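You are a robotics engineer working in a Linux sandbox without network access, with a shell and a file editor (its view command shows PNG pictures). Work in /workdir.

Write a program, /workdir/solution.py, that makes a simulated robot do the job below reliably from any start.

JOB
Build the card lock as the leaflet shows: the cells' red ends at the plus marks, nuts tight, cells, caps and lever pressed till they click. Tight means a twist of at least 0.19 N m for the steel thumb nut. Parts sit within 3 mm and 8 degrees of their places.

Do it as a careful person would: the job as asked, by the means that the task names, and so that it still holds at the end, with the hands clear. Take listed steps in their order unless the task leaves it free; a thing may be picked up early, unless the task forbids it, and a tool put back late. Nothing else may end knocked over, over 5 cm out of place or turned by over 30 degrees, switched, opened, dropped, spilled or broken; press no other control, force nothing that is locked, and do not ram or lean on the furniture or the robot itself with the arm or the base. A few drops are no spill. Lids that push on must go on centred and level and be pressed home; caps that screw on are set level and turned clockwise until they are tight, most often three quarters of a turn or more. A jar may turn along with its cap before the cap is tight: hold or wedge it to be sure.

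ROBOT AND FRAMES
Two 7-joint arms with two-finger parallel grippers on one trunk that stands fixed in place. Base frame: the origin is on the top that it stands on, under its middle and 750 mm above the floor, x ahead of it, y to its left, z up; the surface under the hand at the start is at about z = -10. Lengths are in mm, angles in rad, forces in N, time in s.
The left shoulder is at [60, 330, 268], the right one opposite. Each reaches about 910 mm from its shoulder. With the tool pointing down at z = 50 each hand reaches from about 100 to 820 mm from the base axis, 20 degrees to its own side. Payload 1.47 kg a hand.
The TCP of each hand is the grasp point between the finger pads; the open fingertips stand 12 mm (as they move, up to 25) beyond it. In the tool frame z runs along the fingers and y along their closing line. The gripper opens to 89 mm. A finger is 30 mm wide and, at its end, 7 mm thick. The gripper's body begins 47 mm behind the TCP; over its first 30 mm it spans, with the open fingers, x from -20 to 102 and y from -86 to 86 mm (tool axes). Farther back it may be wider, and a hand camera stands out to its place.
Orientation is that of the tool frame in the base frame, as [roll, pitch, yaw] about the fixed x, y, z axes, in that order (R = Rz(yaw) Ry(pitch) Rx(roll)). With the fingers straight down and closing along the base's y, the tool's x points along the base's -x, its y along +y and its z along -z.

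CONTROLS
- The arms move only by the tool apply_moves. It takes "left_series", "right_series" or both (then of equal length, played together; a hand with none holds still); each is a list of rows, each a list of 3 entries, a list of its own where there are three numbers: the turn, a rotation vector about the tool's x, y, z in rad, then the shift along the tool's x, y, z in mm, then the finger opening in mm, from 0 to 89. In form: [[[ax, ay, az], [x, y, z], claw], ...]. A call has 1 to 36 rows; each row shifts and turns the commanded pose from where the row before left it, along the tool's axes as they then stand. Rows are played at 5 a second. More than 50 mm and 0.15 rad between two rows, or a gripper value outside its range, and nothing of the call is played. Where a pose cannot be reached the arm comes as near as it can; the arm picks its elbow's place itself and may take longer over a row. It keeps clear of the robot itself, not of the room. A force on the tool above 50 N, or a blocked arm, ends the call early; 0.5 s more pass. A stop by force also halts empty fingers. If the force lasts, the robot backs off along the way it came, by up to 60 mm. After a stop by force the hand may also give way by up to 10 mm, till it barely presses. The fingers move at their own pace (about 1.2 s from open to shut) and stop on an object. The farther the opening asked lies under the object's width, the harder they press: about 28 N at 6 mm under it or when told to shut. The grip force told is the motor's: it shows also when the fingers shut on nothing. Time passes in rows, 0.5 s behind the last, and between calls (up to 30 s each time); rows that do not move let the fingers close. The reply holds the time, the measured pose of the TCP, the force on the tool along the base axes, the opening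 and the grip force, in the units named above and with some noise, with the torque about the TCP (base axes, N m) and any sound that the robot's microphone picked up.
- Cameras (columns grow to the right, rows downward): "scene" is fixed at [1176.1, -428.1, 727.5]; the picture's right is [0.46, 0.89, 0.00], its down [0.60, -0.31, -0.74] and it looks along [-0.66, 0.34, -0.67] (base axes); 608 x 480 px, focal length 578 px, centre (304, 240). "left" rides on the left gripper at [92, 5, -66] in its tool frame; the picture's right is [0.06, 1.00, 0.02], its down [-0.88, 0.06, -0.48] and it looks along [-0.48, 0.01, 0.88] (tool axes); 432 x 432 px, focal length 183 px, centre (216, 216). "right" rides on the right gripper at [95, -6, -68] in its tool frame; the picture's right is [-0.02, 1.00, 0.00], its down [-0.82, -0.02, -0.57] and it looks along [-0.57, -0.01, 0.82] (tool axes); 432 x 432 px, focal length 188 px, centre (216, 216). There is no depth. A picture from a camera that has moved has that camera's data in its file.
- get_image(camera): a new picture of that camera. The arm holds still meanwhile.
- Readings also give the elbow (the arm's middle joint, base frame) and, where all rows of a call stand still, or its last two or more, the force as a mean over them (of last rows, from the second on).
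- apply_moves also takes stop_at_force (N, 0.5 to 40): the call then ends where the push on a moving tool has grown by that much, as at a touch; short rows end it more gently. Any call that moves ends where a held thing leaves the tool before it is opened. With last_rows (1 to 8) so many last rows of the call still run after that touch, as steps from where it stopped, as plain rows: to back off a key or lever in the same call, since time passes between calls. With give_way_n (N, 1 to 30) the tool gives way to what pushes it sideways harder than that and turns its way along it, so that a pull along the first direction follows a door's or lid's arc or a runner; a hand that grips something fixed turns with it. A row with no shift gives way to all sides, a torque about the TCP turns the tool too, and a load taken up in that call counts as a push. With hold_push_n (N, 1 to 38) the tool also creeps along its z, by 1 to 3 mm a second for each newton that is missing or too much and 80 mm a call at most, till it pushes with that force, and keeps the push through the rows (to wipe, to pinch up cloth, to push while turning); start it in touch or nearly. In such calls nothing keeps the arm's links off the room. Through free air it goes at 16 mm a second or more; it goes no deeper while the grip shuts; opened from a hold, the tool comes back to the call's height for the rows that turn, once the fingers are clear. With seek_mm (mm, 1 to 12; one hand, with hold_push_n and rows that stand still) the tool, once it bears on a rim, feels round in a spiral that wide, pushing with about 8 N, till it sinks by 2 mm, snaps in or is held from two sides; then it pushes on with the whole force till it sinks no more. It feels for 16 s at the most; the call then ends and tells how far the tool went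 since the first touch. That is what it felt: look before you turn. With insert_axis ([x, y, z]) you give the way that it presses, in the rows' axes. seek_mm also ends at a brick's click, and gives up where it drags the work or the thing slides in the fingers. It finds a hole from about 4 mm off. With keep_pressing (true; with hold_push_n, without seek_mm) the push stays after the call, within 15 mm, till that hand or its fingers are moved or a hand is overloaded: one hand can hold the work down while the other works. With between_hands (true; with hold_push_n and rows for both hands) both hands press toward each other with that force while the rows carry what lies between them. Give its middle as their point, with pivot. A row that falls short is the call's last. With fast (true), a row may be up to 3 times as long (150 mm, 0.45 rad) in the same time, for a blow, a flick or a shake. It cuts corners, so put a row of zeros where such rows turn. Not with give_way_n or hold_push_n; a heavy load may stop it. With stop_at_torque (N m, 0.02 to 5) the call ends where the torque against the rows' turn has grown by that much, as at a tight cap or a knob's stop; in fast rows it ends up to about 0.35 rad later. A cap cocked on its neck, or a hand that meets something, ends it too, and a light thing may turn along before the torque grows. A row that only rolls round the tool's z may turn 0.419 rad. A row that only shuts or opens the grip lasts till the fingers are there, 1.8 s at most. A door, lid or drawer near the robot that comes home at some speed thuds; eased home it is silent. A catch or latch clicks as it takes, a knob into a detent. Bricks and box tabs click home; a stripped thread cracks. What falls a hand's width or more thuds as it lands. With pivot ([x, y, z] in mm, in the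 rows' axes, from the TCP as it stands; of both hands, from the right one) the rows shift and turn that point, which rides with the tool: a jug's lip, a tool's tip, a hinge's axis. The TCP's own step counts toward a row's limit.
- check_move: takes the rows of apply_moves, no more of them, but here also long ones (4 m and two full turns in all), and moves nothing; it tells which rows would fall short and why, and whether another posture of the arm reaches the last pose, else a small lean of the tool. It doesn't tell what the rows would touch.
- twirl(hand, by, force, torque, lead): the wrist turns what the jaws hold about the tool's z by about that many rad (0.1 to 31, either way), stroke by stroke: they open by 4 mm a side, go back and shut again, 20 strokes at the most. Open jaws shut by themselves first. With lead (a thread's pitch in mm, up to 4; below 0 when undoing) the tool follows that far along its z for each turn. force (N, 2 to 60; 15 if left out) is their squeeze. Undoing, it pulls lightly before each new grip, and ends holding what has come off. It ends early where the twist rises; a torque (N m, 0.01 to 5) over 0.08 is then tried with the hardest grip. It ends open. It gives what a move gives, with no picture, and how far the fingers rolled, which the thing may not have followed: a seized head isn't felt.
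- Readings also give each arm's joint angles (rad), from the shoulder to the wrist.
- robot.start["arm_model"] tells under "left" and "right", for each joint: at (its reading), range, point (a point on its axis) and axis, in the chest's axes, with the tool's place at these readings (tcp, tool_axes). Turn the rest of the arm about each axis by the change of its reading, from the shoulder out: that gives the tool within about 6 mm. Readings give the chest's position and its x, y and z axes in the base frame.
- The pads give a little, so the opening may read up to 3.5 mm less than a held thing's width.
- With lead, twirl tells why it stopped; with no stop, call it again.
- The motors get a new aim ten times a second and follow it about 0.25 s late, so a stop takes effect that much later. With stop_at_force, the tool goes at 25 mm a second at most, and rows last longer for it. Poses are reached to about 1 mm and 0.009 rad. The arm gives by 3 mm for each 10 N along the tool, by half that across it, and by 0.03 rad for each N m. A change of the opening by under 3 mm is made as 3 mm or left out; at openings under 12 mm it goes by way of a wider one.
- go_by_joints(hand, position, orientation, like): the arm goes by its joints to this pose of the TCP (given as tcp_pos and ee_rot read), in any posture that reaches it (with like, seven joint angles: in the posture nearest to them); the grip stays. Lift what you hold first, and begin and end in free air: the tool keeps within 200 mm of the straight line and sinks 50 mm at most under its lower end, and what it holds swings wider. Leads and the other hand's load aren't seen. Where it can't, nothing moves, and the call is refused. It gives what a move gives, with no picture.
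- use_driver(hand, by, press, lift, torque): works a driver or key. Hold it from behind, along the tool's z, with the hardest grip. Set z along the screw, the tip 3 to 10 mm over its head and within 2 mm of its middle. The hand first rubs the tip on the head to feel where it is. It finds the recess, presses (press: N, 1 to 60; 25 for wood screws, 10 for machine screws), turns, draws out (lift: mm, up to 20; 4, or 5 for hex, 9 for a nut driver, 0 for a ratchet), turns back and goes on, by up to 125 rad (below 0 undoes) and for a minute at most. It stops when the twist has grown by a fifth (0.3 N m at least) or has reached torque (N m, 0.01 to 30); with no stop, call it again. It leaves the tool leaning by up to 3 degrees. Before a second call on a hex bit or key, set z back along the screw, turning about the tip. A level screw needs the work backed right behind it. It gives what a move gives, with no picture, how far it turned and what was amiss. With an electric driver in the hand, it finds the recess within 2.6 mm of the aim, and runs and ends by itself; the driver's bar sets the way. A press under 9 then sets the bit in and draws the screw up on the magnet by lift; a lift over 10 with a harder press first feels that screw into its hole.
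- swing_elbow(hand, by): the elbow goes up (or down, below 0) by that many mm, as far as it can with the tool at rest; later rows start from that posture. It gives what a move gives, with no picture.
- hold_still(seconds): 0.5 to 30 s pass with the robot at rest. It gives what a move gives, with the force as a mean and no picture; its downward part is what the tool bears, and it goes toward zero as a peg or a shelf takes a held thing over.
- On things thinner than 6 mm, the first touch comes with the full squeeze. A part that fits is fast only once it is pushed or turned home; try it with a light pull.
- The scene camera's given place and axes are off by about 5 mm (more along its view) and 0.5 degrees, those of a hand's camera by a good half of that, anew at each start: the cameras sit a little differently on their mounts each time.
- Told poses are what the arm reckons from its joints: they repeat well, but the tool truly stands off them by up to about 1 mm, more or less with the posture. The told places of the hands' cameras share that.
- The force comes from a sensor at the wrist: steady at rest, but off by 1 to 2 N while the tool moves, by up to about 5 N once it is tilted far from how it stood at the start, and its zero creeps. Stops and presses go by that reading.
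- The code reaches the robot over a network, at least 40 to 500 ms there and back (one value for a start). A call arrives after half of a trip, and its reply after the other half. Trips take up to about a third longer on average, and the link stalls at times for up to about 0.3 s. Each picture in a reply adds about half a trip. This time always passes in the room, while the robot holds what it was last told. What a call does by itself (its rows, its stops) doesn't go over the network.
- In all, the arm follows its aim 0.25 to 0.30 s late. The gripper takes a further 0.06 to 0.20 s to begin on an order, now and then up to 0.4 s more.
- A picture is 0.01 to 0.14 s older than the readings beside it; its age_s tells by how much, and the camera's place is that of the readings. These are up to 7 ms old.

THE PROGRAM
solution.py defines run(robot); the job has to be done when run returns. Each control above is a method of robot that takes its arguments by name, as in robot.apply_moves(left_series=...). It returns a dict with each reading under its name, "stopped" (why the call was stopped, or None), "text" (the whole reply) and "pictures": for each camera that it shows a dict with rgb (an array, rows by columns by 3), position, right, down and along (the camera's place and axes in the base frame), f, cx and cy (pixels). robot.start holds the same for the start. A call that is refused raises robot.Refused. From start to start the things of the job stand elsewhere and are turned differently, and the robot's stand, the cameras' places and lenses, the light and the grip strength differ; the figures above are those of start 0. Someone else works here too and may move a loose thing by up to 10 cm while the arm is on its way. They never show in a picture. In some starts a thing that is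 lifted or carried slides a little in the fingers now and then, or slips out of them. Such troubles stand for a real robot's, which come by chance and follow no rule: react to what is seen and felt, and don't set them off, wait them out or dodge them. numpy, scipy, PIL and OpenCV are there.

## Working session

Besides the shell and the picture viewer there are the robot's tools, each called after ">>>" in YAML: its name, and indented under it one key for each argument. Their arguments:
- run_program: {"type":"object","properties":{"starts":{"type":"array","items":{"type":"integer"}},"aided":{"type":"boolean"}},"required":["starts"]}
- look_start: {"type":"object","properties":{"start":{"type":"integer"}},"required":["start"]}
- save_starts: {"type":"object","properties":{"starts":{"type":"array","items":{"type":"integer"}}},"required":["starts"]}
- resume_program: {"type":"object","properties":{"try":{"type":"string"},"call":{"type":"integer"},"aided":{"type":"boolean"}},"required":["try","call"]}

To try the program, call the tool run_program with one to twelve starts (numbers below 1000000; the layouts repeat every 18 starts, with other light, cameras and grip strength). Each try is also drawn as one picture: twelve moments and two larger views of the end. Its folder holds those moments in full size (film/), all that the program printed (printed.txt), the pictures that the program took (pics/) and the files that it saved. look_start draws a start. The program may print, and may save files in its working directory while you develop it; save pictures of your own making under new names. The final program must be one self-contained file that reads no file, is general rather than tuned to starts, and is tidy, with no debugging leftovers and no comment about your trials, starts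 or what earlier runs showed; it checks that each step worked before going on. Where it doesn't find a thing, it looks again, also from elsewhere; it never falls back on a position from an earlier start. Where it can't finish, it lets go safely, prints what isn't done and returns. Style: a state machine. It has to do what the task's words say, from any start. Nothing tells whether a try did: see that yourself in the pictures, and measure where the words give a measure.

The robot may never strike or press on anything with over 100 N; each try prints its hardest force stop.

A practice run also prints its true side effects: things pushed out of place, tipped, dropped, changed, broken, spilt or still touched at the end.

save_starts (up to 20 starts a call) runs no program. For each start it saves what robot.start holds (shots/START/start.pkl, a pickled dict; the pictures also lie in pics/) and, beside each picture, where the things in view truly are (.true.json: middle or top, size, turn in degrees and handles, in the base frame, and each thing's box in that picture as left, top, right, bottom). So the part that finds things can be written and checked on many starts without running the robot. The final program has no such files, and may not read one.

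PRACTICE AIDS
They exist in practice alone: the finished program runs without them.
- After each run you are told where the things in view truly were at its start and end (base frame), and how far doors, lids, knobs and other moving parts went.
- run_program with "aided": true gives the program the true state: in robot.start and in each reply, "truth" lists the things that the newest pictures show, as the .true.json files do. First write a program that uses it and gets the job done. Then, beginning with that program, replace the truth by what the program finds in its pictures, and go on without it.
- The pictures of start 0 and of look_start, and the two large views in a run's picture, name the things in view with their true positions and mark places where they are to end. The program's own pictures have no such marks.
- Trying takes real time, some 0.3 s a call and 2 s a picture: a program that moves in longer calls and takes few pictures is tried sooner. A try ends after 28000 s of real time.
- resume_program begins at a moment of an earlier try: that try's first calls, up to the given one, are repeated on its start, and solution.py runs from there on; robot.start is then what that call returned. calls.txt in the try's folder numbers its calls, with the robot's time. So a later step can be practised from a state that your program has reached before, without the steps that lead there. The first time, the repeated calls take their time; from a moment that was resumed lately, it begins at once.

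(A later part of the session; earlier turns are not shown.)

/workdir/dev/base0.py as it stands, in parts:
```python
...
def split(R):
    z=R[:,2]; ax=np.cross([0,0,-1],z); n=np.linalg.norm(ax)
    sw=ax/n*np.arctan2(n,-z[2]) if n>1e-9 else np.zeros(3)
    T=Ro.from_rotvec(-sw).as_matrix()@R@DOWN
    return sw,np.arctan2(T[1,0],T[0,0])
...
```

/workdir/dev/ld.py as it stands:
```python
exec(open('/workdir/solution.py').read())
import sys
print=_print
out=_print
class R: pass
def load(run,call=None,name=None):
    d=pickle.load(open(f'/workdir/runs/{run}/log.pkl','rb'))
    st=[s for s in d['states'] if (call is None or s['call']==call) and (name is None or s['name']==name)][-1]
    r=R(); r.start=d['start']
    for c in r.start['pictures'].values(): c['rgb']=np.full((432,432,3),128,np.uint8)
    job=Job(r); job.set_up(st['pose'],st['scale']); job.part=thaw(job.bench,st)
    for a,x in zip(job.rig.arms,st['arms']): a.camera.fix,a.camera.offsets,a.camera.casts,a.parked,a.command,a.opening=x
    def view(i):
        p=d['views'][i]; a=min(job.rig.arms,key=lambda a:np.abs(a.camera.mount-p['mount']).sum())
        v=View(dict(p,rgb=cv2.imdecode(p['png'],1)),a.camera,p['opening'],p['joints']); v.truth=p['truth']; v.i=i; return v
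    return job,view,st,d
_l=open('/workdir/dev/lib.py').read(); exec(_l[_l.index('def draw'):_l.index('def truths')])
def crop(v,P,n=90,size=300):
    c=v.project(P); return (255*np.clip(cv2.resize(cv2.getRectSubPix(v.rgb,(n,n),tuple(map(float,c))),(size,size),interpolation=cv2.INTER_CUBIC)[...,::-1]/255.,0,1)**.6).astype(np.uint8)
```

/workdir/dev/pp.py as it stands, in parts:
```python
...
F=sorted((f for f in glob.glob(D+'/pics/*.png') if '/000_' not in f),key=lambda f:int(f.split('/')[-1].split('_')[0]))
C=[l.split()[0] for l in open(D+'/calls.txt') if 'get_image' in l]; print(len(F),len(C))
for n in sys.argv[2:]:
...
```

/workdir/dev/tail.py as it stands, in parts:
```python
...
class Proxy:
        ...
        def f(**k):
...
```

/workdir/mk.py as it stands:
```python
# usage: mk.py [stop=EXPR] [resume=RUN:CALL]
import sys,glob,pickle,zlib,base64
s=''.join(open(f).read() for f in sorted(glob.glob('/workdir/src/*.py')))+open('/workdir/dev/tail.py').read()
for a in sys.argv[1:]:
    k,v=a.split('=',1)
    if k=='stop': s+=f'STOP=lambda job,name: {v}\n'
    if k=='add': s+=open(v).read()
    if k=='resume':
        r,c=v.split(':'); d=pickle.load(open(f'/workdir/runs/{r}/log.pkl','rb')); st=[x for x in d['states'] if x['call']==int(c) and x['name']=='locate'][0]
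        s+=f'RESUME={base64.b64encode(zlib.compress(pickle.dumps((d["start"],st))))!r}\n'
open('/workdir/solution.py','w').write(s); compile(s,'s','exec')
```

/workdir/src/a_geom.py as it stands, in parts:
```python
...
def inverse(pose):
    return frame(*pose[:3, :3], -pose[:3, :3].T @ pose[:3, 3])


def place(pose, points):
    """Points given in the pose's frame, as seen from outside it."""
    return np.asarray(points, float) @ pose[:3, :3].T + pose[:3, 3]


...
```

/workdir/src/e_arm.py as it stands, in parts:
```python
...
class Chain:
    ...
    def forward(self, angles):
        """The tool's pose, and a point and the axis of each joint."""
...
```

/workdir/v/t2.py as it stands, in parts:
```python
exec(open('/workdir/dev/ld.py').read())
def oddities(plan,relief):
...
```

View /workdir/v/a.png

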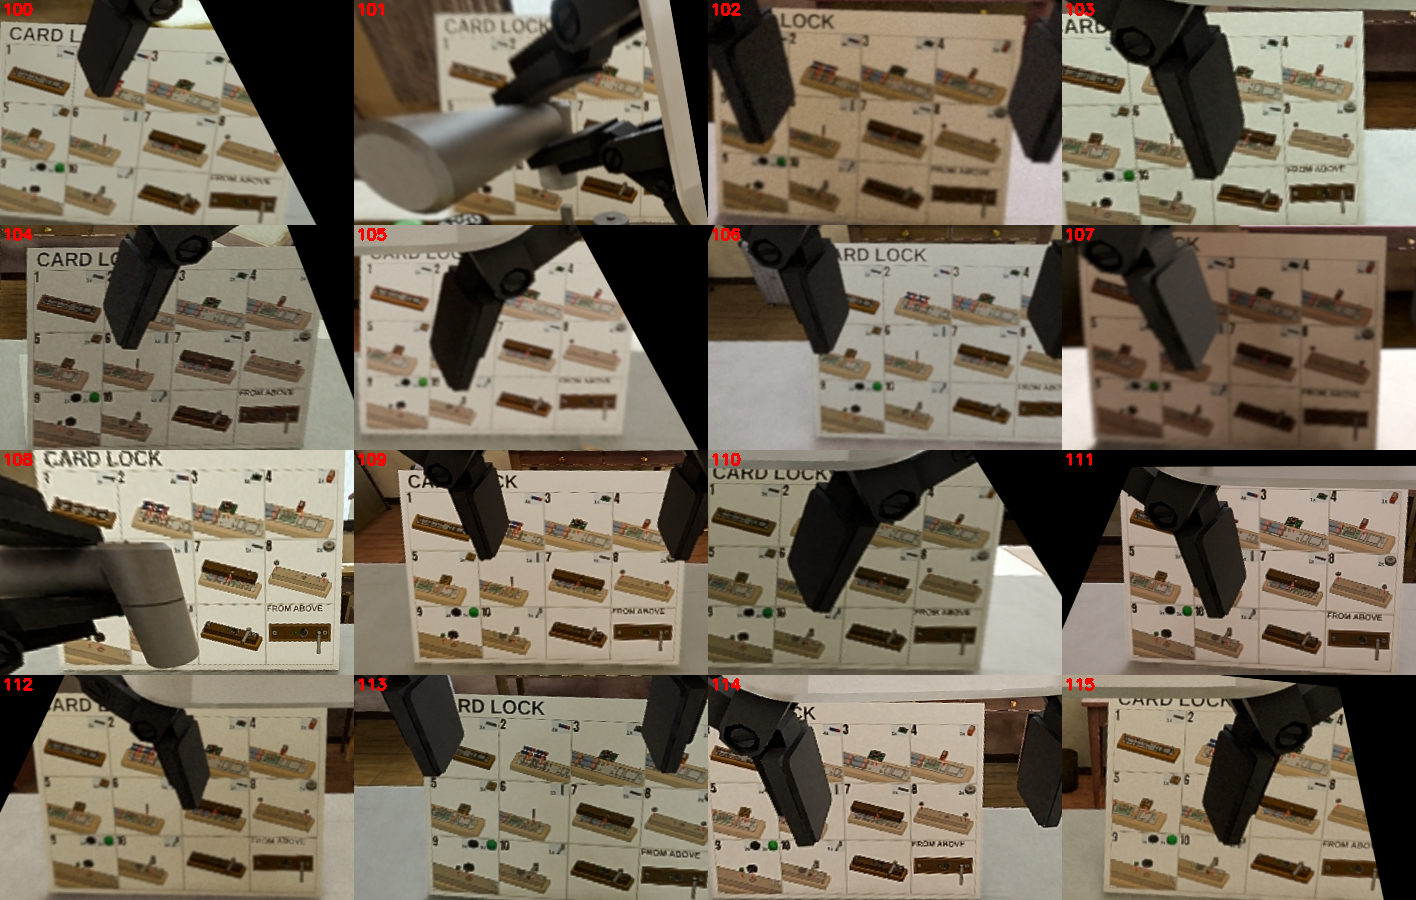

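>>> run_program:
  starts: [116,117,18013,360000,540006,720017,900007,999993]

```text
start 116: the program ran to its end; ended at 2149 s after 1066 calls; force stops 0; side effects: none; picture: runs/039_start116/film.png
truly, at the start (base frame, mm): spring cassette middle [386.0, -224.0, 13.0], turned 105.0 degrees; square spindle middle [473.0, -277.0, 30.0], turned 4.0 degrees; clutch motor middle [364.0, -180.0, 15.0], turned 63.0 degrees; reader circuit middle [317.0, -281.0, 13.0], turned 20.0 degrees; bronze lock cover middle [288.0, 99.0, 19.0], turned -90.0 degrees; lock cell middle [485.0, 267.0, 12.0], turned 84.0 degrees; lock cell middle [482.0, 181.0, 12.0], turned -91.0 degrees; lock cell middle [454.0, 290.0, 12.0], turned 77.0 degrees; lock cell middle [443.0, 196.0, 12.0], turned 86.0 degrees; steel thumb nut middle [383.0, 234.0, 12.0], turned 86.0 degrees; steel thumb nut middle [360.0, 207.0, 12.0], turned 92.0 degrees; round reader cap middle [260.0, 370.0, 1.0], turned -22.0 degrees; green signal lens middle [194.0, 12.0, 1.0], turned 69.0 degrees; door lever middle [192.0, -261.0, 10.0], turned 123.0 degrees; lock chassis middle [416.0, -5.0, 41.0], turned -94.0 degrees; card lock board middle [374.0, -2.0, 12.0], turned -94.0 degrees
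truly, at the end (base frame, mm): bronze lock cover middle [417.0, -4.0, 47.0], turned -94.0 degrees; steel thumb nut middle [425.0, 118.0, 69.0], turned -7.0 degrees; steel thumb nut middle [408.0, -128.0, 69.0], turned -141.0 degrees; round reader cap middle [415.0, -23.0, 65.0], turned 154.0 degrees; green signal lens middle [418.0, 15.0, 65.0], turned 158.0 degrees; door lever middle [364.0, -95.0, 83.0], turned -94.0 degrees
Setback: the left hand did not arrive: stopped in row 5 (left hand): the held thing left the tool; the commanded pose is now the measured one.
The lock is built.

start 117: the program ran to its end; ended at 3453 s after 1759 calls; force stops 0; side effects: none; picture: runs/039_start117/film.png
truly, at the start (base frame, mm): spring cassette middle [500.0, -23.0, 17.0], turned 72.0 degrees; square spindle middle [434.0, -229.0, 34.0], turned -69.0 degrees; clutch motor middle [315.0, 19.0, 19.0], turned 41.0 degrees; reader circuit middle [359.0, -268.0, 17.0], turned -120.0 degrees; bronze lock cover middle [205.0, 184.0, 23.0], turned 81.0 degrees; lock cell middle [489.0, 323.0, 16.0], turned 85.0 degrees; lock cell middle [483.0, 230.0, 16.0], turned -99.0 degrees; lock cell middle [417.0, 347.0, 16.0], turned 81.0 degrees; lock cell middle [410.0, 259.0, 16.0], turned 84.0 degrees; steel thumb nut middle [343.0, 333.0, 16.0], turned -141.0 degrees; steel thumb nut middle [344.0, 250.0, 16.0], turned 138.0 degrees; round reader cap middle [300.0, 404.0, 7.0], turned -170.0 degrees; green signal lens middle [163.0, 22.0, 4.0], turned -142.0 degrees; door lever middle [152.0, -189.0, 14.0], turned -158.0 degrees; lock chassis middle [394.0, 41.0, 46.0], turned -95.0 degrees; card lock board middle [351.0, 45.0, 16.0], turned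 -95.0 degrees
truly, at the end (base frame, mm): square spindle middle [386.0, -54.0, 66.0], turned 84.0 degrees; bronze lock cover middle [395.0, 41.0, 52.0], turned -95.0 degrees; steel thumb nut middle [382.0, -84.0, 74.0], turned -32.0 degrees; steel thumb nut middle [405.0, 166.0, 74.0], turned 100.0 degrees; round reader cap middle [393.0, 22.0, 71.0], turned 90.0 degrees; green signal lens middle [396.0, 60.0, 71.0], turned 141.0 degrees; door lever middle [103.0, -208.0, 19.0], turned -92.0 degrees
Setback: the right hand did not arrive: stopped in row 27 (right hand): the held thing left the tool; the commanded pose is now the measured one.
Setback: there is no grasp on the lever.
Setback: there is no grasp on the lever.
Setback: there is no grasp on the lever.
Setback: there is no grasp on the lever.
Setback: the left hand did not arrive: it fell short.
Setback: there is no grasp on the lever.
Setback: the left hand did not arrive: it fell short.
Setback: the left hand did not arrive: it fell short.
Not done: lever.

start 18013: the program ran to its end; ended at 2720 s after 1578 calls; force stops 0; side effects: none; picture: runs/039_start18013/film.png
truly, at the start (base frame, mm): spring cassette middle [492.0, -235.0, 18.0], turned -3.0 degrees; square spindle middle [468.0, -311.0, 34.0], turned -28.0 degrees; clutch motor middle [489.0, -79.0, 20.0], turned 95.0 degrees; reader circuit middle [373.0, -357.0, 13.0], turned -135.0 degrees; bronze lock cover middle [188.0, -163.0, 19.0], turned -93.0 degrees; lock cell middle [485.0, 259.0, 17.0], turned 79.0 degrees; lock cell middle [452.0, 195.0, 17.0], turned -87.0 degrees; lock cell middle [395.0, 249.0, 17.0], turned 97.0 degrees; lock cell middle [413.0, 188.0, 17.0], turned -84.0 degrees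; steel thumb nut middle [359.0, 325.0, 10.0], turned 39.0 degrees; steel thumb nut middle [363.0, 204.0, 17.0], turned 30.0 degrees; round reader cap middle [296.0, 347.0, 6.0], turned 57.0 degrees; green signal lens middle [283.0, 149.0, 17.0], turned 114.0 degrees; door lever middle [288.0, -269.0, 20.0], turned 154.0 degrees; lock chassis middle [408.0, -11.0, 46.0], turned -88.0 degrees; card lock board middle [366.0, -13.0, 17.0], turned -88.0 degrees
truly, at the end (base frame, mm): bronze lock cover middle [416.0, -9.0, 52.0], turned -85.0 degrees; steel thumb nut middle [425.0, -129.0, 73.0], turned 145.0 degrees; steel thumb nut middle [405.0, 113.0, 73.0], turned -115.0 degrees; round reader cap middle [418.0, -27.0, 70.0], turned -120.0 degrees; green signal lens middle [414.0, 10.0, 70.0], turned -63.0 degrees; door lever middle [379.0, -105.0, 87.0], turned -85.0 degrees
Setback: no nut is seen.
Setback: the nut is not where it was seen.
Setback: the left hand did not arrive: stopped in row 6 (left hand): the held thing left the tool; the commanded pose is now the measured one.
The lock is built.

start 360000: the program ran to its end; ended at 2379 s after 1365 calls; force stops 0; side effects: none; picture: runs/039_start360000/film.png
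truly, at the start (base frame, mm): spring cassette middle [290.0, -158.0, 10.0], turned 70.0 degrees; square spindle middle [859.0, 107.0, 28.0], turned -176.0 degrees; clutch motor middle [502.0, 132.0, 13.0], turned 29.0 degrees; reader circuit middle [829.0, 37.0, 10.0], turned 35.0 degrees; bronze lock cover middle [618.0, -135.0, 17.0], turned 155.0 degrees; lock cell middle [268.0, 76.0, 9.0], turned 11.0 degrees; lock cell middle [337.0, 106.0, 9.0], turned 180.0 degrees; lock cell middle [274.0, 43.0, 9.0], turned -177.0 degrees; lock cell middle [357.0, 47.0, 9.0], turned -177.0 degrees; steel thumb nut middle [306.0, -28.0, 10.0], turned -69.0 degrees; steel thumb nut middle [363.0, -18.0, 10.0], turned -21.0 degrees; round reader cap middle [632.0, 140.0, 9.0], turned 72.0 degrees; green signal lens middle [384.0, -151.0, 9.0], turned -6.0 degrees; door lever middle [862.0, -80.0, 13.0], turned -55.0 degrees; lock chassis middle [568.0, 45.0, 40.0], turned 3.0 degrees; card lock leaflet middle [581.0, 300.0, 120.0], turned 3.0 degrees
truly, at the end (base frame, mm): bronze lock cover middle [568.0, 46.0, 46.0], turned 3.0 degrees; steel thumb nut middle [697.0, 52.0, 68.0], turned 179.0 degrees; steel thumb nut middle [440.0, 39.0, 68.0], turned 7.0 degrees; round reader cap middle [588.0, 47.0, 65.0], turned 30.0 degrees; green signal lens middle [549.0, 45.0, 65.0], turned 8.0 degrees; door lever middle [669.0, 4.0, 84.0], turned 3.0 degrees
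Setback: the left hand did not arrive: stopped in row 29 (left hand): the arm was blocked (forearm on something outside); the commanded pose is now the measured one.
Setback: the left hand did not arrive: stopped in row 9 (left hand): the arm was blocked (forearm on something outside); the commanded pose is now the measured one.
Setback: the fingers met something on their way to the spindle.
The lock is built.

start 540006: the program ran to its end; ended at 2320 s after 1045 calls; force stops 0; side effects: none; picture: runs/039_start540006/film.png
truly, at the start (base frame, mm): spring cassette middle [281.0, 323.0, 10.0], turned 74.0 degrees; square spindle middle [406.0, -284.0, 28.0], turned -121.0 degrees; clutch motor middle [468.0, -72.0, 13.0], turned 99.0 degrees; reader circuit middle [283.0, -334.0, 10.0], turned -33.0 degrees; bronze lock cover middle [255.0, 14.0, 17.0], turned -110.0 degrees; lock cell middle [469.0, 289.0, 9.0], turned 70.0 degrees; lock cell middle [457.0, 190.0, 9.0], turned -90.0 degrees; lock cell middle [428.0, 281.0, 9.0], turned 84.0 degrees; lock cell middle [395.0, 191.0, 9.0], turned -102.0 degrees; steel thumb nut middle [387.0, 328.0, 10.0], turned -16.0 degrees; steel thumb nut middle [330.0, 242.0, 10.0], turned -125.0 degrees; round reader cap middle [472.0, -184.0, 9.0], turned 102.0 degrees; green signal lens middle [147.0, -46.0, -2.0], turned -79.0 degrees; door lever middle [245.0, -258.0, 13.0], turned -33.0 degrees; lock chassis middle [382.0, -9.0, 40.0], turned -96.0 degrees; card lock board middle [339.0, -4.0, 10.0], turned -96.0 degrees
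truly, at the end (base frame, mm): bronze lock cover middle [382.0, -9.0, 46.0], turned -96.0 degrees; steel thumb nut middle [368.0, -136.0, 68.0], turned -168.0 degrees; steel thumb nut middle [396.0, 118.0, 68.0], turned -56.0 degrees; round reader cap middle [380.0, -28.0, 65.0], turned -13.0 degrees; green signal lens middle [384.0, 10.0, 65.0], turned 7.0 degrees; door lever middle [325.0, -100.0, 84.0], turned -97.0 degrees
The lock is built.

start 720017: the program ran to its end; ended at 1864 s after 959 calls; force stops 0; side effects: none; picture: runs/039_start720017/film.png
truly, at the start (base frame, mm): spring cassette middle [390.0, -228.0, 10.0], turned 41.0 degrees; square spindle middle [420.0, -335.0, 27.0], turned -24.0 degrees; clutch motor middle [498.0, 3.0, 13.0], turned -63.0 degrees; reader circuit middle [315.0, -316.0, 10.0], turned 30.0 degrees; bronze lock cover middle [190.0, -69.0, 15.0], turned -85.0 degrees; lock cell middle [525.0, 236.0, 9.0], turned 90.0 degrees; lock cell middle [498.0, 163.0, 9.0], turned -95.0 degrees; lock cell middle [465.0, 239.0, 9.0], turned 83.0 degrees; lock cell middle [440.0, 168.0, 9.0], turned 82.0 degrees; steel thumb nut middle [431.0, 295.0, 10.0], turned -9.0 degrees; steel thumb nut middle [370.0, 209.0, 10.0], turned 106.0 degrees; round reader cap middle [305.0, 332.0, -3.0], turned 125.0 degrees; green signal lens middle [332.0, 227.0, 9.0], turned 63.0 degrees; door lever middle [255.0, -274.0, 25.0], turned -5.0 degrees; lock chassis middle [408.0, -38.0, 40.0], turned -95.0 degrees; card lock board middle [364.0, -34.0, 10.0], turned -95.0 degrees
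truly, at the end (base frame, mm): bronze lock cover middle [408.0, -38.0, 46.0], turned -95.0 degrees; steel thumb nut middle [396.0, -164.0, 68.0], turned -175.0 degrees; steel thumb nut middle [419.0, 88.0, 68.0], turned 55.0 degrees; round reader cap middle [406.0, -58.0, 64.0], turned -151.0 degrees; green signal lens middle [409.0, -19.0, 64.0], turned -61.0 degrees; door lever middle [353.0, -130.0, 83.0], turned -96.0 degrees
The lock is built.

start 900007: the program ran to its end; ended at 1970 s after 1048 calls; force stops 0; side effects: none; picture: runs/039_start900007/film.png
truly, at the start (base frame, mm): spring cassette middle [523.0, -185.0, 13.0], turned 166.0 degrees; square spindle middle [474.0, -326.0, 31.0], turned -95.0 degrees; clutch motor middle [341.0, -177.0, 16.0], turned -7.0 degrees; reader circuit middle [343.0, -306.0, 13.0], turned 135.0 degrees; bronze lock cover middle [193.0, -21.0, 15.0], turned 92.0 degrees; lock cell middle [469.0, 255.0, 12.0], turned 79.0 degrees; lock cell middle [479.0, 140.0, 12.0], turned -67.0 degrees; lock cell middle [434.0, 267.0, 12.0], turned 89.0 degrees; lock cell middle [432.0, 178.0, 12.0], turned 100.0 degrees; steel thumb nut middle [352.0, 183.0, 13.0], turned 138.0 degrees; steel thumb nut middle [392.0, 145.0, 13.0], turned 122.0 degrees; round reader cap middle [272.0, 245.0, 12.0], turned -92.0 degrees; green signal lens middle [327.0, 146.0, 12.0], turned 38.0 degrees; door lever middle [213.0, -242.0, 14.0], turned 165.0 degrees; lock chassis middle [423.0, -45.0, 43.0], turned -89.0 degrees; card lock board middle [379.0, -46.0, 13.0], turned -89.0 degrees
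truly, at the end (base frame, mm): bronze lock cover middle [419.0, -46.0, 50.0], turned -88.0 degrees; steel thumb nut middle [424.0, -174.0, 72.0], turned 9.0 degrees; steel thumb nut middle [413.0, 82.0, 72.0], turned 25.0 degrees; round reader cap middle [420.0, -66.0, 68.0], turned 52.0 degrees; green signal lens middle [418.0, -27.0, 68.0], turned 96.0 degrees; door lever middle [376.0, -146.0, 87.0], turned -87.0 degrees
The lock is built.

start 999993: the program ran to its end; ended at 2301 s after 1048 calls; force stops 0; side effects: none; picture: runs/039_start999993/film.png
truly, at the start (base frame, mm): spring cassette middle [347.0, -194.0, 17.0], turned -82.0 degrees; square spindle middle [500.0, -287.0, 35.0], turned 109.0 degrees; clutch motor middle [515.0, 113.0, 20.0], turned 158.0 degrees; reader circuit middle [558.0, -369.0, 6.0], turned -110.0 degrees; bronze lock cover middle [167.0, -45.0, 13.0], turned -89.0 degrees; lock cell middle [486.0, 252.0, 16.0], turned 91.0 degrees; lock cell middle [446.0, 178.0, 16.0], turned -88.0 degrees; lock cell middle [408.0, 263.0, 16.0], turned -89.0 degrees; lock cell middle [412.0, 182.0, 16.0], turned 93.0 degrees; steel thumb nut middle [320.0, 336.0, 6.0], turned 91.0 degrees; steel thumb nut middle [335.0, 148.0, 17.0], turned -152.0 degrees; round reader cap middle [163.0, 277.0, 5.0], turned -157.0 degrees; green signal lens middle [184.0, 187.0, 5.0], turned 66.0 degrees; door lever middle [237.0, -269.0, 19.0], turned 175.0 degrees; lock chassis middle [410.0, -24.0, 47.0], turned -87.0 degrees; card lock board middle [367.0, -26.0, 17.0], turned -87.0 degrees
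truly, at the end (base frame, mm): bronze lock cover middle [411.0, -24.0, 53.0], turned -87.0 degrees; steel thumb nut middle [416.0, -149.0, 74.0], turned 134.0 degrees; steel thumb nut middle [403.0, 101.0, 74.0], turned 107.0 degrees; round reader cap middle [412.0, -43.0, 71.0], turned -130.0 degrees; green signal lens middle [410.0, -5.0, 71.0], turned 35.0 degrees; door lever middle [370.0, -122.0, 89.0], turned -87.0 degrees
The lock is built.
```

View /workdir/runs/039_start117/film.png

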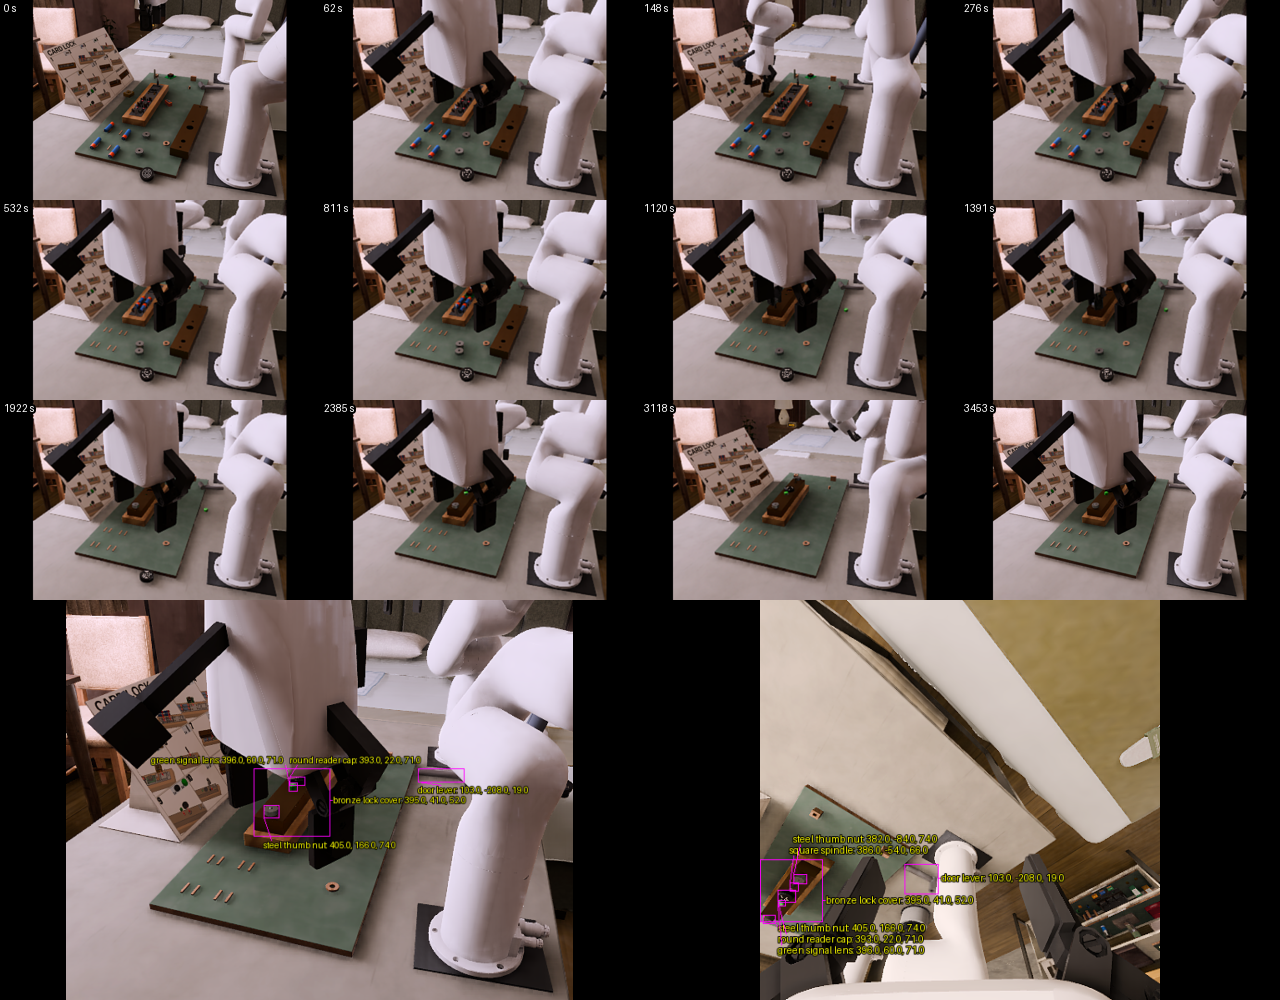

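View /workdir/runs/039_start360000/film.png

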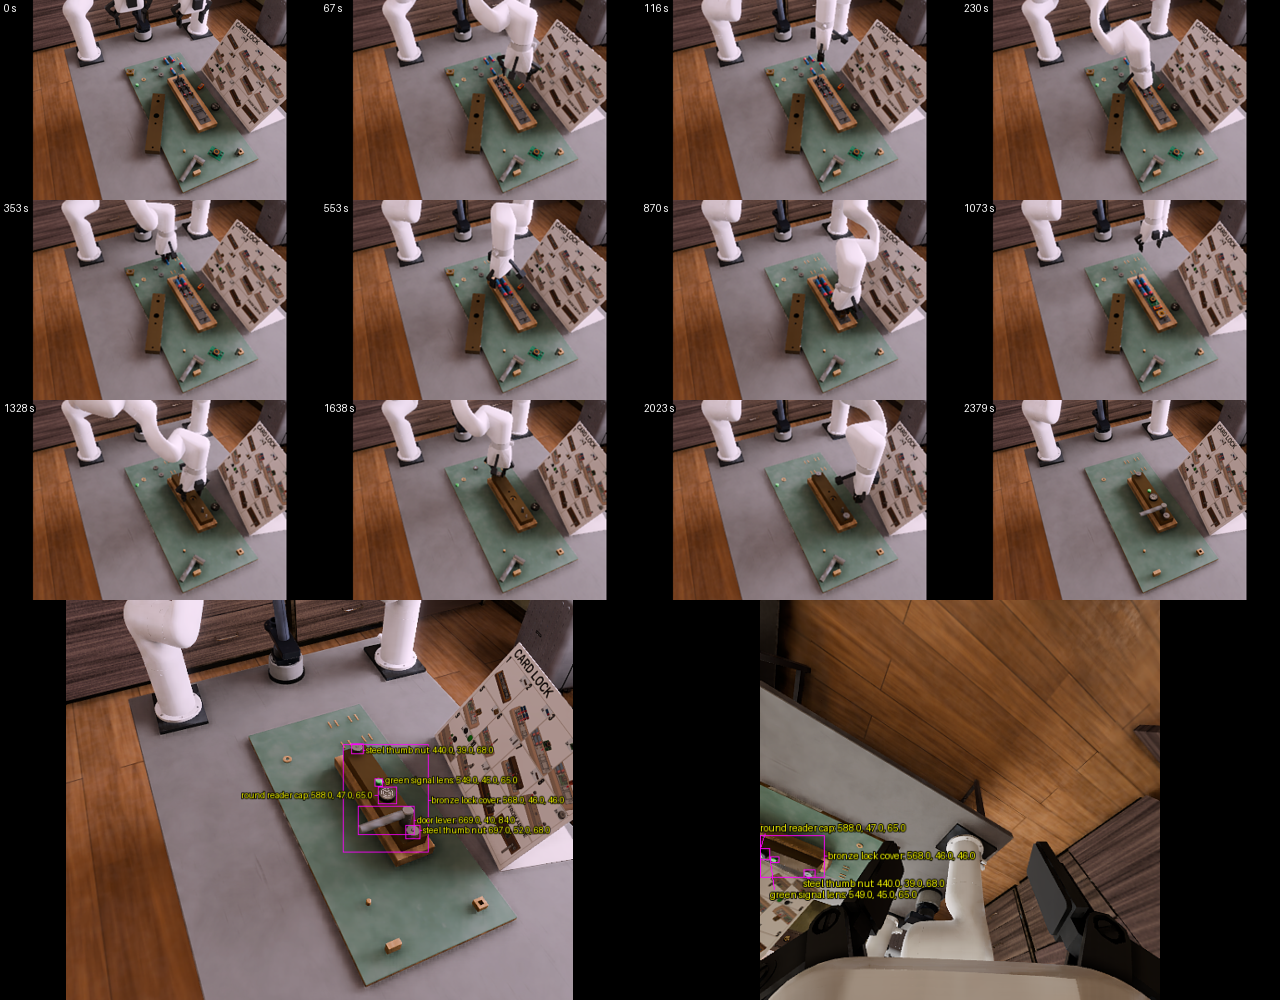

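```bash
cd /workdir; export OMP_NUM_THREADS=1; grep -n "def hand_boxes" -B8 -A22 src/d_sight.py; awk '$2>860 && $2<1290{printf "%s:%d%s ",$1,$2,substr($4,1,1)}' runs/039_start360000/calls.txt; echo; awk 'NF>4' runs/039_start360000/calls.txt | head
```

```text
2-# Pictures, and how shapes are fitted to them
3-# ---------------------------------------------------------------------------
4-
5-def fingertip(opening):
6-    """How far the fingertips stand beyond the TCP: the fingers swing on 55 mm links."""
7-    return np.sqrt(55.0 ** 2 - (opening / 2 - 9.0) ** 2) - 29.9
8-
9-
10:def hand_boxes(opening):
11-    """The hand as boxes in the tool's frame, each by its lowest and its highest corner."""
12-    finger = np.array([[(-15.3, 0, -45), (15.3, 7, 0)], [(-9, 7, -45), (9, 12.5, -13)],
13-                       [(-16, 2, -57), (16, 26, -45)], [(-16, 4, -90), (16, 44, -57)]])
14-    finger += (0, opening / 2, fingertip(opening))
15-    body = [[(-26, -56, -90), (33, 56, -44)], [(-39, -55, -190), (39, 55, -90)], [(-58, -22, -116), (-30, 22, -78)],
16-            [(33, -15, -125), (75, 15, -80)], [(72, -23, -100), (115, 23, -58)], [(-50, -50, -300), (50, 50, -190)]]
17-    return np.vstack([finger, np.sort(finger * (1, -1, 1), axis=1), body])
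18-
19-
20-def corners(low, high):
21-    return np.array(list(itertools.product(*zip(low, high))))
22-
23-
24-def told_pose(picture):
25-    pose = frame(picture["right"], picture["down"], picture["along"], picture["position"])
26-    return shift(pose[:3, 3]) @ turn(rotvec(pose))
27-
28-
29-def slack(shifts, turns, axes=np.eye(3)):
30-    """The covariance of a pose that may be off by so much along and about the given axes."""
31-    both = np.kron(np.eye(2), axes[:3, :3])
32-    return both @ np.diag(np.r_[np.broadcast_to(shifts, 3), np.broadcast_to(turns, 3)] ** 2) @ both.T
575:860a 576:862a 577:864a 578:866a 579:867a 580:870a 581:871a 582:873a 583:875a 584:877a 585:878a 586:881a 587:881g 588:882a 589:885a 590:886a 591:889a 592:890a 593:892a 594:892c 595:893a 596:895a 597:897a 598:897g 599:897c 600:899a 601:899g 602:901c 603:903a 604:905a 605:905g 606:905c 607:907a 608:907g 609:907c 610:911a 611:912a 612:912c 613:917a 614:917g 615:917c 616:919a 617:920s 618:920g 619:920c 620:921a 621:921g 622:922c 623:923a 624:923g 625:923c 626:925a 627:925g 628:925c 629:927a 630:927g 631:927c 632:929a 633:929g 634:929c 635:930a 636:930g 637:931c 638:932a 639:932g 640:932c 641:934a 642:935a 643:935g 644:935c 645:937a 646:937g 647:937c 648:939a 649:939g 650:939c 651:940a 652:946a 653:946c 654:950a 655:951s 656:952a 657:952g 658:952c 659:954a 660:954g 661:954c 662:956a 663:956g 664:956c 665:957a 666:957g 667:958c 668:959a 669:960g 670:960c 671:961a 672:961g 673:961c 674:963a 675:963g 676:963c 677:965a 678:965g 679:965c 680:966a 681:966g 682:967c 683:968a 684:969a 685:969g 686:970c 687:972a 688:972g 689:1002c 690:1003a 691:1008a 692:1009a 693:1009c 694:1015a 695:1016a 696:1016g 697:1016c 698:1018a 699:1023a 700:1024c 701:1030a 702:1031a 703:1031g 704:1031c 705:1032a 706:1039a 707:1039c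 708:1045a 709:1046s 710:1047a 711:1047g 712:1050c 713:1056a 714:1058s 715:1059a 716:1059c 717:1060c 718:1060g 719:1062a 720:1064a 721:1065a 722:1067a 723:1067c 724:1071a 725:1072a 726:1073g 727:1073c 728:1074a 729:1074g 730:1075c 731:1077a 732:1077g 733:1077c 734:1078a 735:1078g 736:1079c 737:1080a 738:1080g 739:1080c 740:1082a 741:1082g 742:1082c 743:1085a 744:1085g 745:1085c 746:1089a 747:1089g 748:1090c 749:1091a 750:1091g 751:1092c 752:1093a 753:1093g 754:1093c 755:1094a 756:1100a 757:1102s 758:1102c 759:1107a 760:1109s 761:1110a 762:1110g 763:1110c 764:1111a 765:1111g 766:1112c 767:1113a 768:1114s 769:1114g 770:1115c 771:1116a 772:1116g 773:1116c 774:1119a 775:1119g 776:1119c 777:1120a 778:1120g 779:1120c 780:1122a 781:1122g 782:1122c 783:1124a 784:1124g 785:1124c 786:1132a 787:1133a 788:1134s 789:1134g 790:1134c 791:1136a 792:1138s 793:1138g 794:1138c 795:1140a 796:1140g 797:1141c 798:1142a 799:1142g 800:1142c 801:1145a 802:1145g 803:1145c 804:1147a 805:1147g 806:1148c 807:1149a 808:1150g 809:1150c 810:1151a 811:1151g 812:1152c 813:1153a 814:1154s 815:1154g 816:1181c 817:1182a 818:1183s 819:1189a 820:1190s 821:1191c 822:1197a 823:1198s 824:1199a 825:1200s 826:1200g 827:1201c 828:1203a 829:1204s 830:1205a 831:1205g 832:1206c 833:1208a 834:1208s 835:1209g 836:1213c 837:1220a 838:1221s 839:1221c 840:1221c 841:1221g 842:1223a 843:1226a 844:1228a 845:1229a 846:1229g 847:1230c 848:1231a 849:1232s 850:1235a 851:1237a 852:1237g 853:1239a 854:1239g 855:1241a 856:1245a 857:1247a 858:1248a 859:1249c 860:1250a 861:1252a 862:1253s 863:1255a 864:1255g 865:1255c 866:1258a 867:1259s 868:1259g 869:1261c 870:1262a 871:1263s 872:1271a 873:1271c 874:1276a 875:1277s 876:1278a 877:1279s 878:1279g 879:1279c 880:1282a 881:1282g 882:1282c 883:1284a 884:1285a 885:1285g 886:1287c 
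```

```bash
cd /workdir; export OMP_NUM_THREADS=1; python mk.py; cat > v/t3.py <<'E'
exec(open('/workdir/dev/ld.py').read())
import glob,json
job,view,st,d=load('032_start36',None,'end'); a=job.rig.arms[0]
print(a.chain.rest); print(np.c_[a.chain.points,a.chain.axes]); print(a.chain.limits.T)
D='/workdir/runs/039_start360000'
F=sorted((f for f in glob.glob(D+'/pics/*.json') if '/000_' not in f),key=lambda f:int(f.split('/')[-1].split('_')[0]))
C=[l.split() for l in open(D+'/calls.txt') if 'get_image' in l]
print(' '.join(f"{c[0]}{f.split('_')[-1][0]}{[round(x) for x in json.load(open(f))['position']]}".replace(' ','') for c,f in zip(C,F) if 860<float(c[1])<1290))
E
python v/t3.py
```

```text
[ 1.28 -0.39 -0.78  2.21 -0.29  1.23 -2.5 ]
[[ 60.33 329.98 267.8    0.     0.    -1.  ]
 [ 60.33 329.98 267.8    0.96   0.28   0.  ]
 [ 28.77 436.89 538.8    0.11  -0.36  -0.92]
 [ 74.07 414.37 553.     0.49   0.83  -0.27]
 [366.09 224.75 507.3   -0.76   0.56   0.34]
 [366.09 224.75 507.3    0.6    0.8   -0.  ]
 [426.97 179.43 410.2    0.    -0.     1.  ]]
[[-3.05 -2.02 -3.05 -0.05 -3.05 -1.66 -3.05]
 [ 3.05  2.06  3.05  3.16  3.05  3.11  3.05]]
587l[754,59,136] 598l[655,116,163] 601l[662,-16,164] 605l[822,162,149] 608l[811,85,156] 614l[222,56,207] 618l[214,157,207] 621l[320,158,206] 624l[437,57,204] 627l[422,156,205] 630l[519,154,205] 633l[606,53,203] 636l[608,159,205] 639l[704,171,204] 643l[806,82,205] 646l[805,183,205] 649l[862,161,202] 657r[234,-243,207] 660r[232,-141,206] 663r[339,-233,206] 666r[441,-220,205] 669r[539,-101,203] 672r[536,-209,204] 675r[627,-204,204] 678r[708,-105,204] 681r[722,-205,205] 685r[826,-206,204] 688r[866,-91,202] 696l[852,174,147] 703r[850,28,174] 711l[806,110,153] 718l[722,86,104] 726l[212,157,156] 729l[221,56,156] 732l[422,156,155] 735l[436,57,156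] 738l[518,155,155] 741l[608,159,154] 744l[698,71,154] 747l[806,184,155] 750l[855,73,182] 753l[861,162,183] 762r[227,-44,155] 765r[231,-142,155] 769r[233,-242,156] 772r[340,-232,156] 775r[447,-31,154] 778r[445,-120,154] 781r[440,-220,155] 784r[536,-208,154] 789r[588,-23,147] 793r[628,-202,155] 796r[723,-204,154] 799r[708,-105,154] 802r[806,-11,156] 805r[825,-206,155] 808r[879,-177,153] 811r[865,-92,154] 815r[857,-10,154] 826l[817,159,148] 831l[812,81,154] 835l[867,185,140] 841l[723,88,108] 846l[740,90,93] 852l[545,43,137] 854l[545,43,127] 864l[678,-14,180] 868l[672,117,180] 878r[693,-59,211] 881r[527,-190,210] 885r[697,-233,199]
```

```bash
cd /workdir; cat > solution.py <<'E'
import pickle
def run(robot):
    print(robot.start["text"][:900])
    robot.get_image(camera="scene")
E
```

```text
(no output)
```

>>> resume_program:
  try: "039_start360000"
  call: 610

```text
start 360000: the program ran to its end; ended at 911 s after 1 calls; force stops 0; side effects: none; picture: runs/040_start360000/film.png
truly, at the start (base frame, mm): spring cassette middle [290.0, -158.0, 10.0], turned 70.0 degrees; square spindle middle [859.0, 107.0, 28.0], turned -176.0 degrees; clutch motor middle [502.0, 132.0, 13.0], turned 29.0 degrees; reader circuit middle [829.0, 37.0, 10.0], turned 35.0 degrees; bronze lock cover middle [618.0, -135.0, 17.0], turned 155.0 degrees; lock cell middle [268.0, 76.0, 9.0], turned 11.0 degrees; lock cell middle [337.0, 106.0, 9.0], turned 180.0 degrees; lock cell middle [274.0, 43.0, 9.0], turned -177.0 degrees; lock cell middle [357.0, 47.0, 9.0], turned -177.0 degrees; steel thumb nut middle [306.0, -28.0, 10.0], turned -69.0 degrees; steel thumb nut middle [363.0, -18.0, 10.0], turned -21.0 degrees; round reader cap middle [632.0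, 140.0, 9.0], turned 72.0 degrees; green signal lens middle [384.0, -151.0, 9.0], turned -6.0 degrees; door lever middle [862.0, -80.0, 13.0], turned -55.0 degrees; lock chassis middle [568.0, 45.0, 40.0], turned 3.0 degrees; card lock leaflet middle [581.0, 300.0, 120.0], turned 3.0 degrees
truly, at the end (base frame, mm): spring cassette middle [667.0, 50.0, 42.0], turned 93.0 degrees; square spindle middle [859.0, 107.0, 28.0], turned -176.0 degrees; clutch motor middle [630.0, 49.0, 45.0], turned 3.0 degrees; reader circuit middle [588.0, 46.0, 46.0], turned 3.0 degrees; bronze lock cover middle [618.0, -135.0, 17.0], turned 155.0 degrees; lock cell middle [474.0, 54.0, 44.0], turned 3.0 degrees; lock cell middle [529.0, 56.0, 44.0], turned 3.0 degrees; lock cell middle [530.0, 30.0, 44.0], turned 4.0 degrees; lock cell middle [475.0, 27.0, 44.0], turned 3.0 degrees; steel thumb nut middle [306.0, -28.0, 10.0], turned -69.0 degrees; steel thumb nut middle [363.0, -18.0, 10.0], turned -21.0 degrees; round reader cap middle [632.0, 140.0, 9.0], turned 72.0 degrees; green signal lens middle [385.0, -151.0, 9.0], turned -6.0 degrees; door lever middle [862.0, -80.0, 13.0], turned -55.0 degrees; lock chassis middle [568.0, 45.0, 40.0], turned 3.0 degrees; card lock board middle [571.0, 1.0, 10.0], turned 3.0 degrees
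time_s: 911.3
left_tcp_pos: [849.5, 91.6, 141.6]
left_ee_rot: [2.513, 0.265, 0.96]
left_ft_force: [1.1, 0.3, -0.5]
left_ft_torque: [-0.05, 0.14, -0.11]
left_grip_width: 88.7
left_grip_force: 0.1
left_joint angles: [0.113, 1.19, 0.241, 0.675, 0.339, 0.826, 1.023]
left_elbow: [347.9, 284.1, 329.1]
right_tcp_pos: [249.4, -579.4, 328.5]
right_ee_rot: [3.14, -0.002, -0.902]
right_ft_force: [0.6, 0.2, 0.2]
right_ft_torque: [-0.01, 0.1, 0.01]
right_grip_width: 88.7
right_grip_force: 0.0
right_joint angles: [-0.623, -0.583, -0.218, 2.267, -0.122, 1.447, 0.112]
right_elbow: [-43.0, -270.0, 541.0]
left joints allow a turn about the tool's z of: [4.363, -2.094]
the left forearm leant on something, up to 48 N
chest position: [-0.0, 0.1, 268.0]
chest axes: [[1.0, 0.0, 0.0], [0.0, 1.0, 0.0], [0.0, 0.0, 1.0]]
hardest press of base, trunk or arm so far: 48 N
stops so far: 2
stopped in row 9 (left hand):
```

```bash
cd /workdir; export OMP_NUM_THREADS=1; python mk.py; ls runs/040_start360000/pics runs/040_start360000/film; cat > v/t3.py <<'E'
exec(open('/workdir/dev/ld.py').read())
import glob,json
job,view,st,d=load('026_start0',None,'end'); a=job.rig.arms[0]
f=sorted(glob.glob('/workdir/runs/040_start360000/pics/*scene.png'))[-1]; c=json.load(open(f[:-3]+'json')); im=cv2.resize(cv2.imread(f),None,fx=2,fy=2,interpolation=cv2.INTER_CUBIC)
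def pr(P):
    P=np.array(P)-c['position']; return np.int32(2*np.c_[c['cx']+c['f']*(P@c['right'])/(P@c['along']),c['cy']+c['f']*(P@c['down'])/(P@c['along'])])
T,P,A=a.chain.forward(np.array([0.113, 1.19, 0.241, 0.675, 0.339, 0.826, 1.023])); print(T[:3,3]); print(np.c_[P,A])
bendp=P[4]+A[4]*((P[3]-P[4])@A[4]); print(bendp)
cv2.polylines(im,[pr([P[0],P[2],P[3],bendp,P[4],P[6],T[:3,3]])],False,(0,0,255),2)
for j in(3,5): cv2.polylines(im,[pr([P[j],P[j]+100*A[j]])],False,(255,0,0),2)
L=[p for p in job.bench.fixtures if p.kind=='leaflet'][0]; Q=place(L.pose,[(-300,0,0),(300,0,0),(300,340,0),(-300,340,0)]); print(Q)
cv2.polylines(im,[pr(Q)],True,(0,255,0),1); print(place(inverse(L.pose),[P[3],bendp,P[4],P[3]+100*A[3],P[5]+100*A[5]]))
cv2.imwrite('v/a.png',im)
E
python v/t3.py
```

```text
runs/040_start360000/film:
00_0s.png
01_33s.png
02_79s.png
03_104s.png
04_159s.png
05_230s.png
06_284s.png
07_395s.png
08_494s.png
09_631s.png
10_870s.png
11_911s.png

runs/040_start360000/pics:
660_scene.json
660_scene.png
[849.58  91.83 142.36]
[[ 60.23 329.98 268.     0.     0.    -1.  ]
 [ 60.23 329.98 268.     0.11   0.99   0.  ]
 [330.51 299.2  376.86  -0.92   0.11  -0.37]
 [347.96 284.54 329.55   0.2    0.95  -0.22]
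 [690.12 208.69 308.47  -0.93   0.26   0.27]
 [690.12 208.69 308.47   0.08   0.85  -0.52]
 [795.69 168.44 259.13  -0.36   0.51   0.78]]
[372.57 296.28 402.07]
[[260.51 178.39  -9.62]
 [859.64 210.64  -9.61]
 [848.86 410.89 264.95]
 [249.73 378.64 264.95]]
[[-206.97  333.63  118.24]
 [-181.76  398.33  152.62]
 [ 130.62  261.09  181.83]
 [-182.06  371.34   29.04]
 [ 143.29  268.89   82.94]]
```

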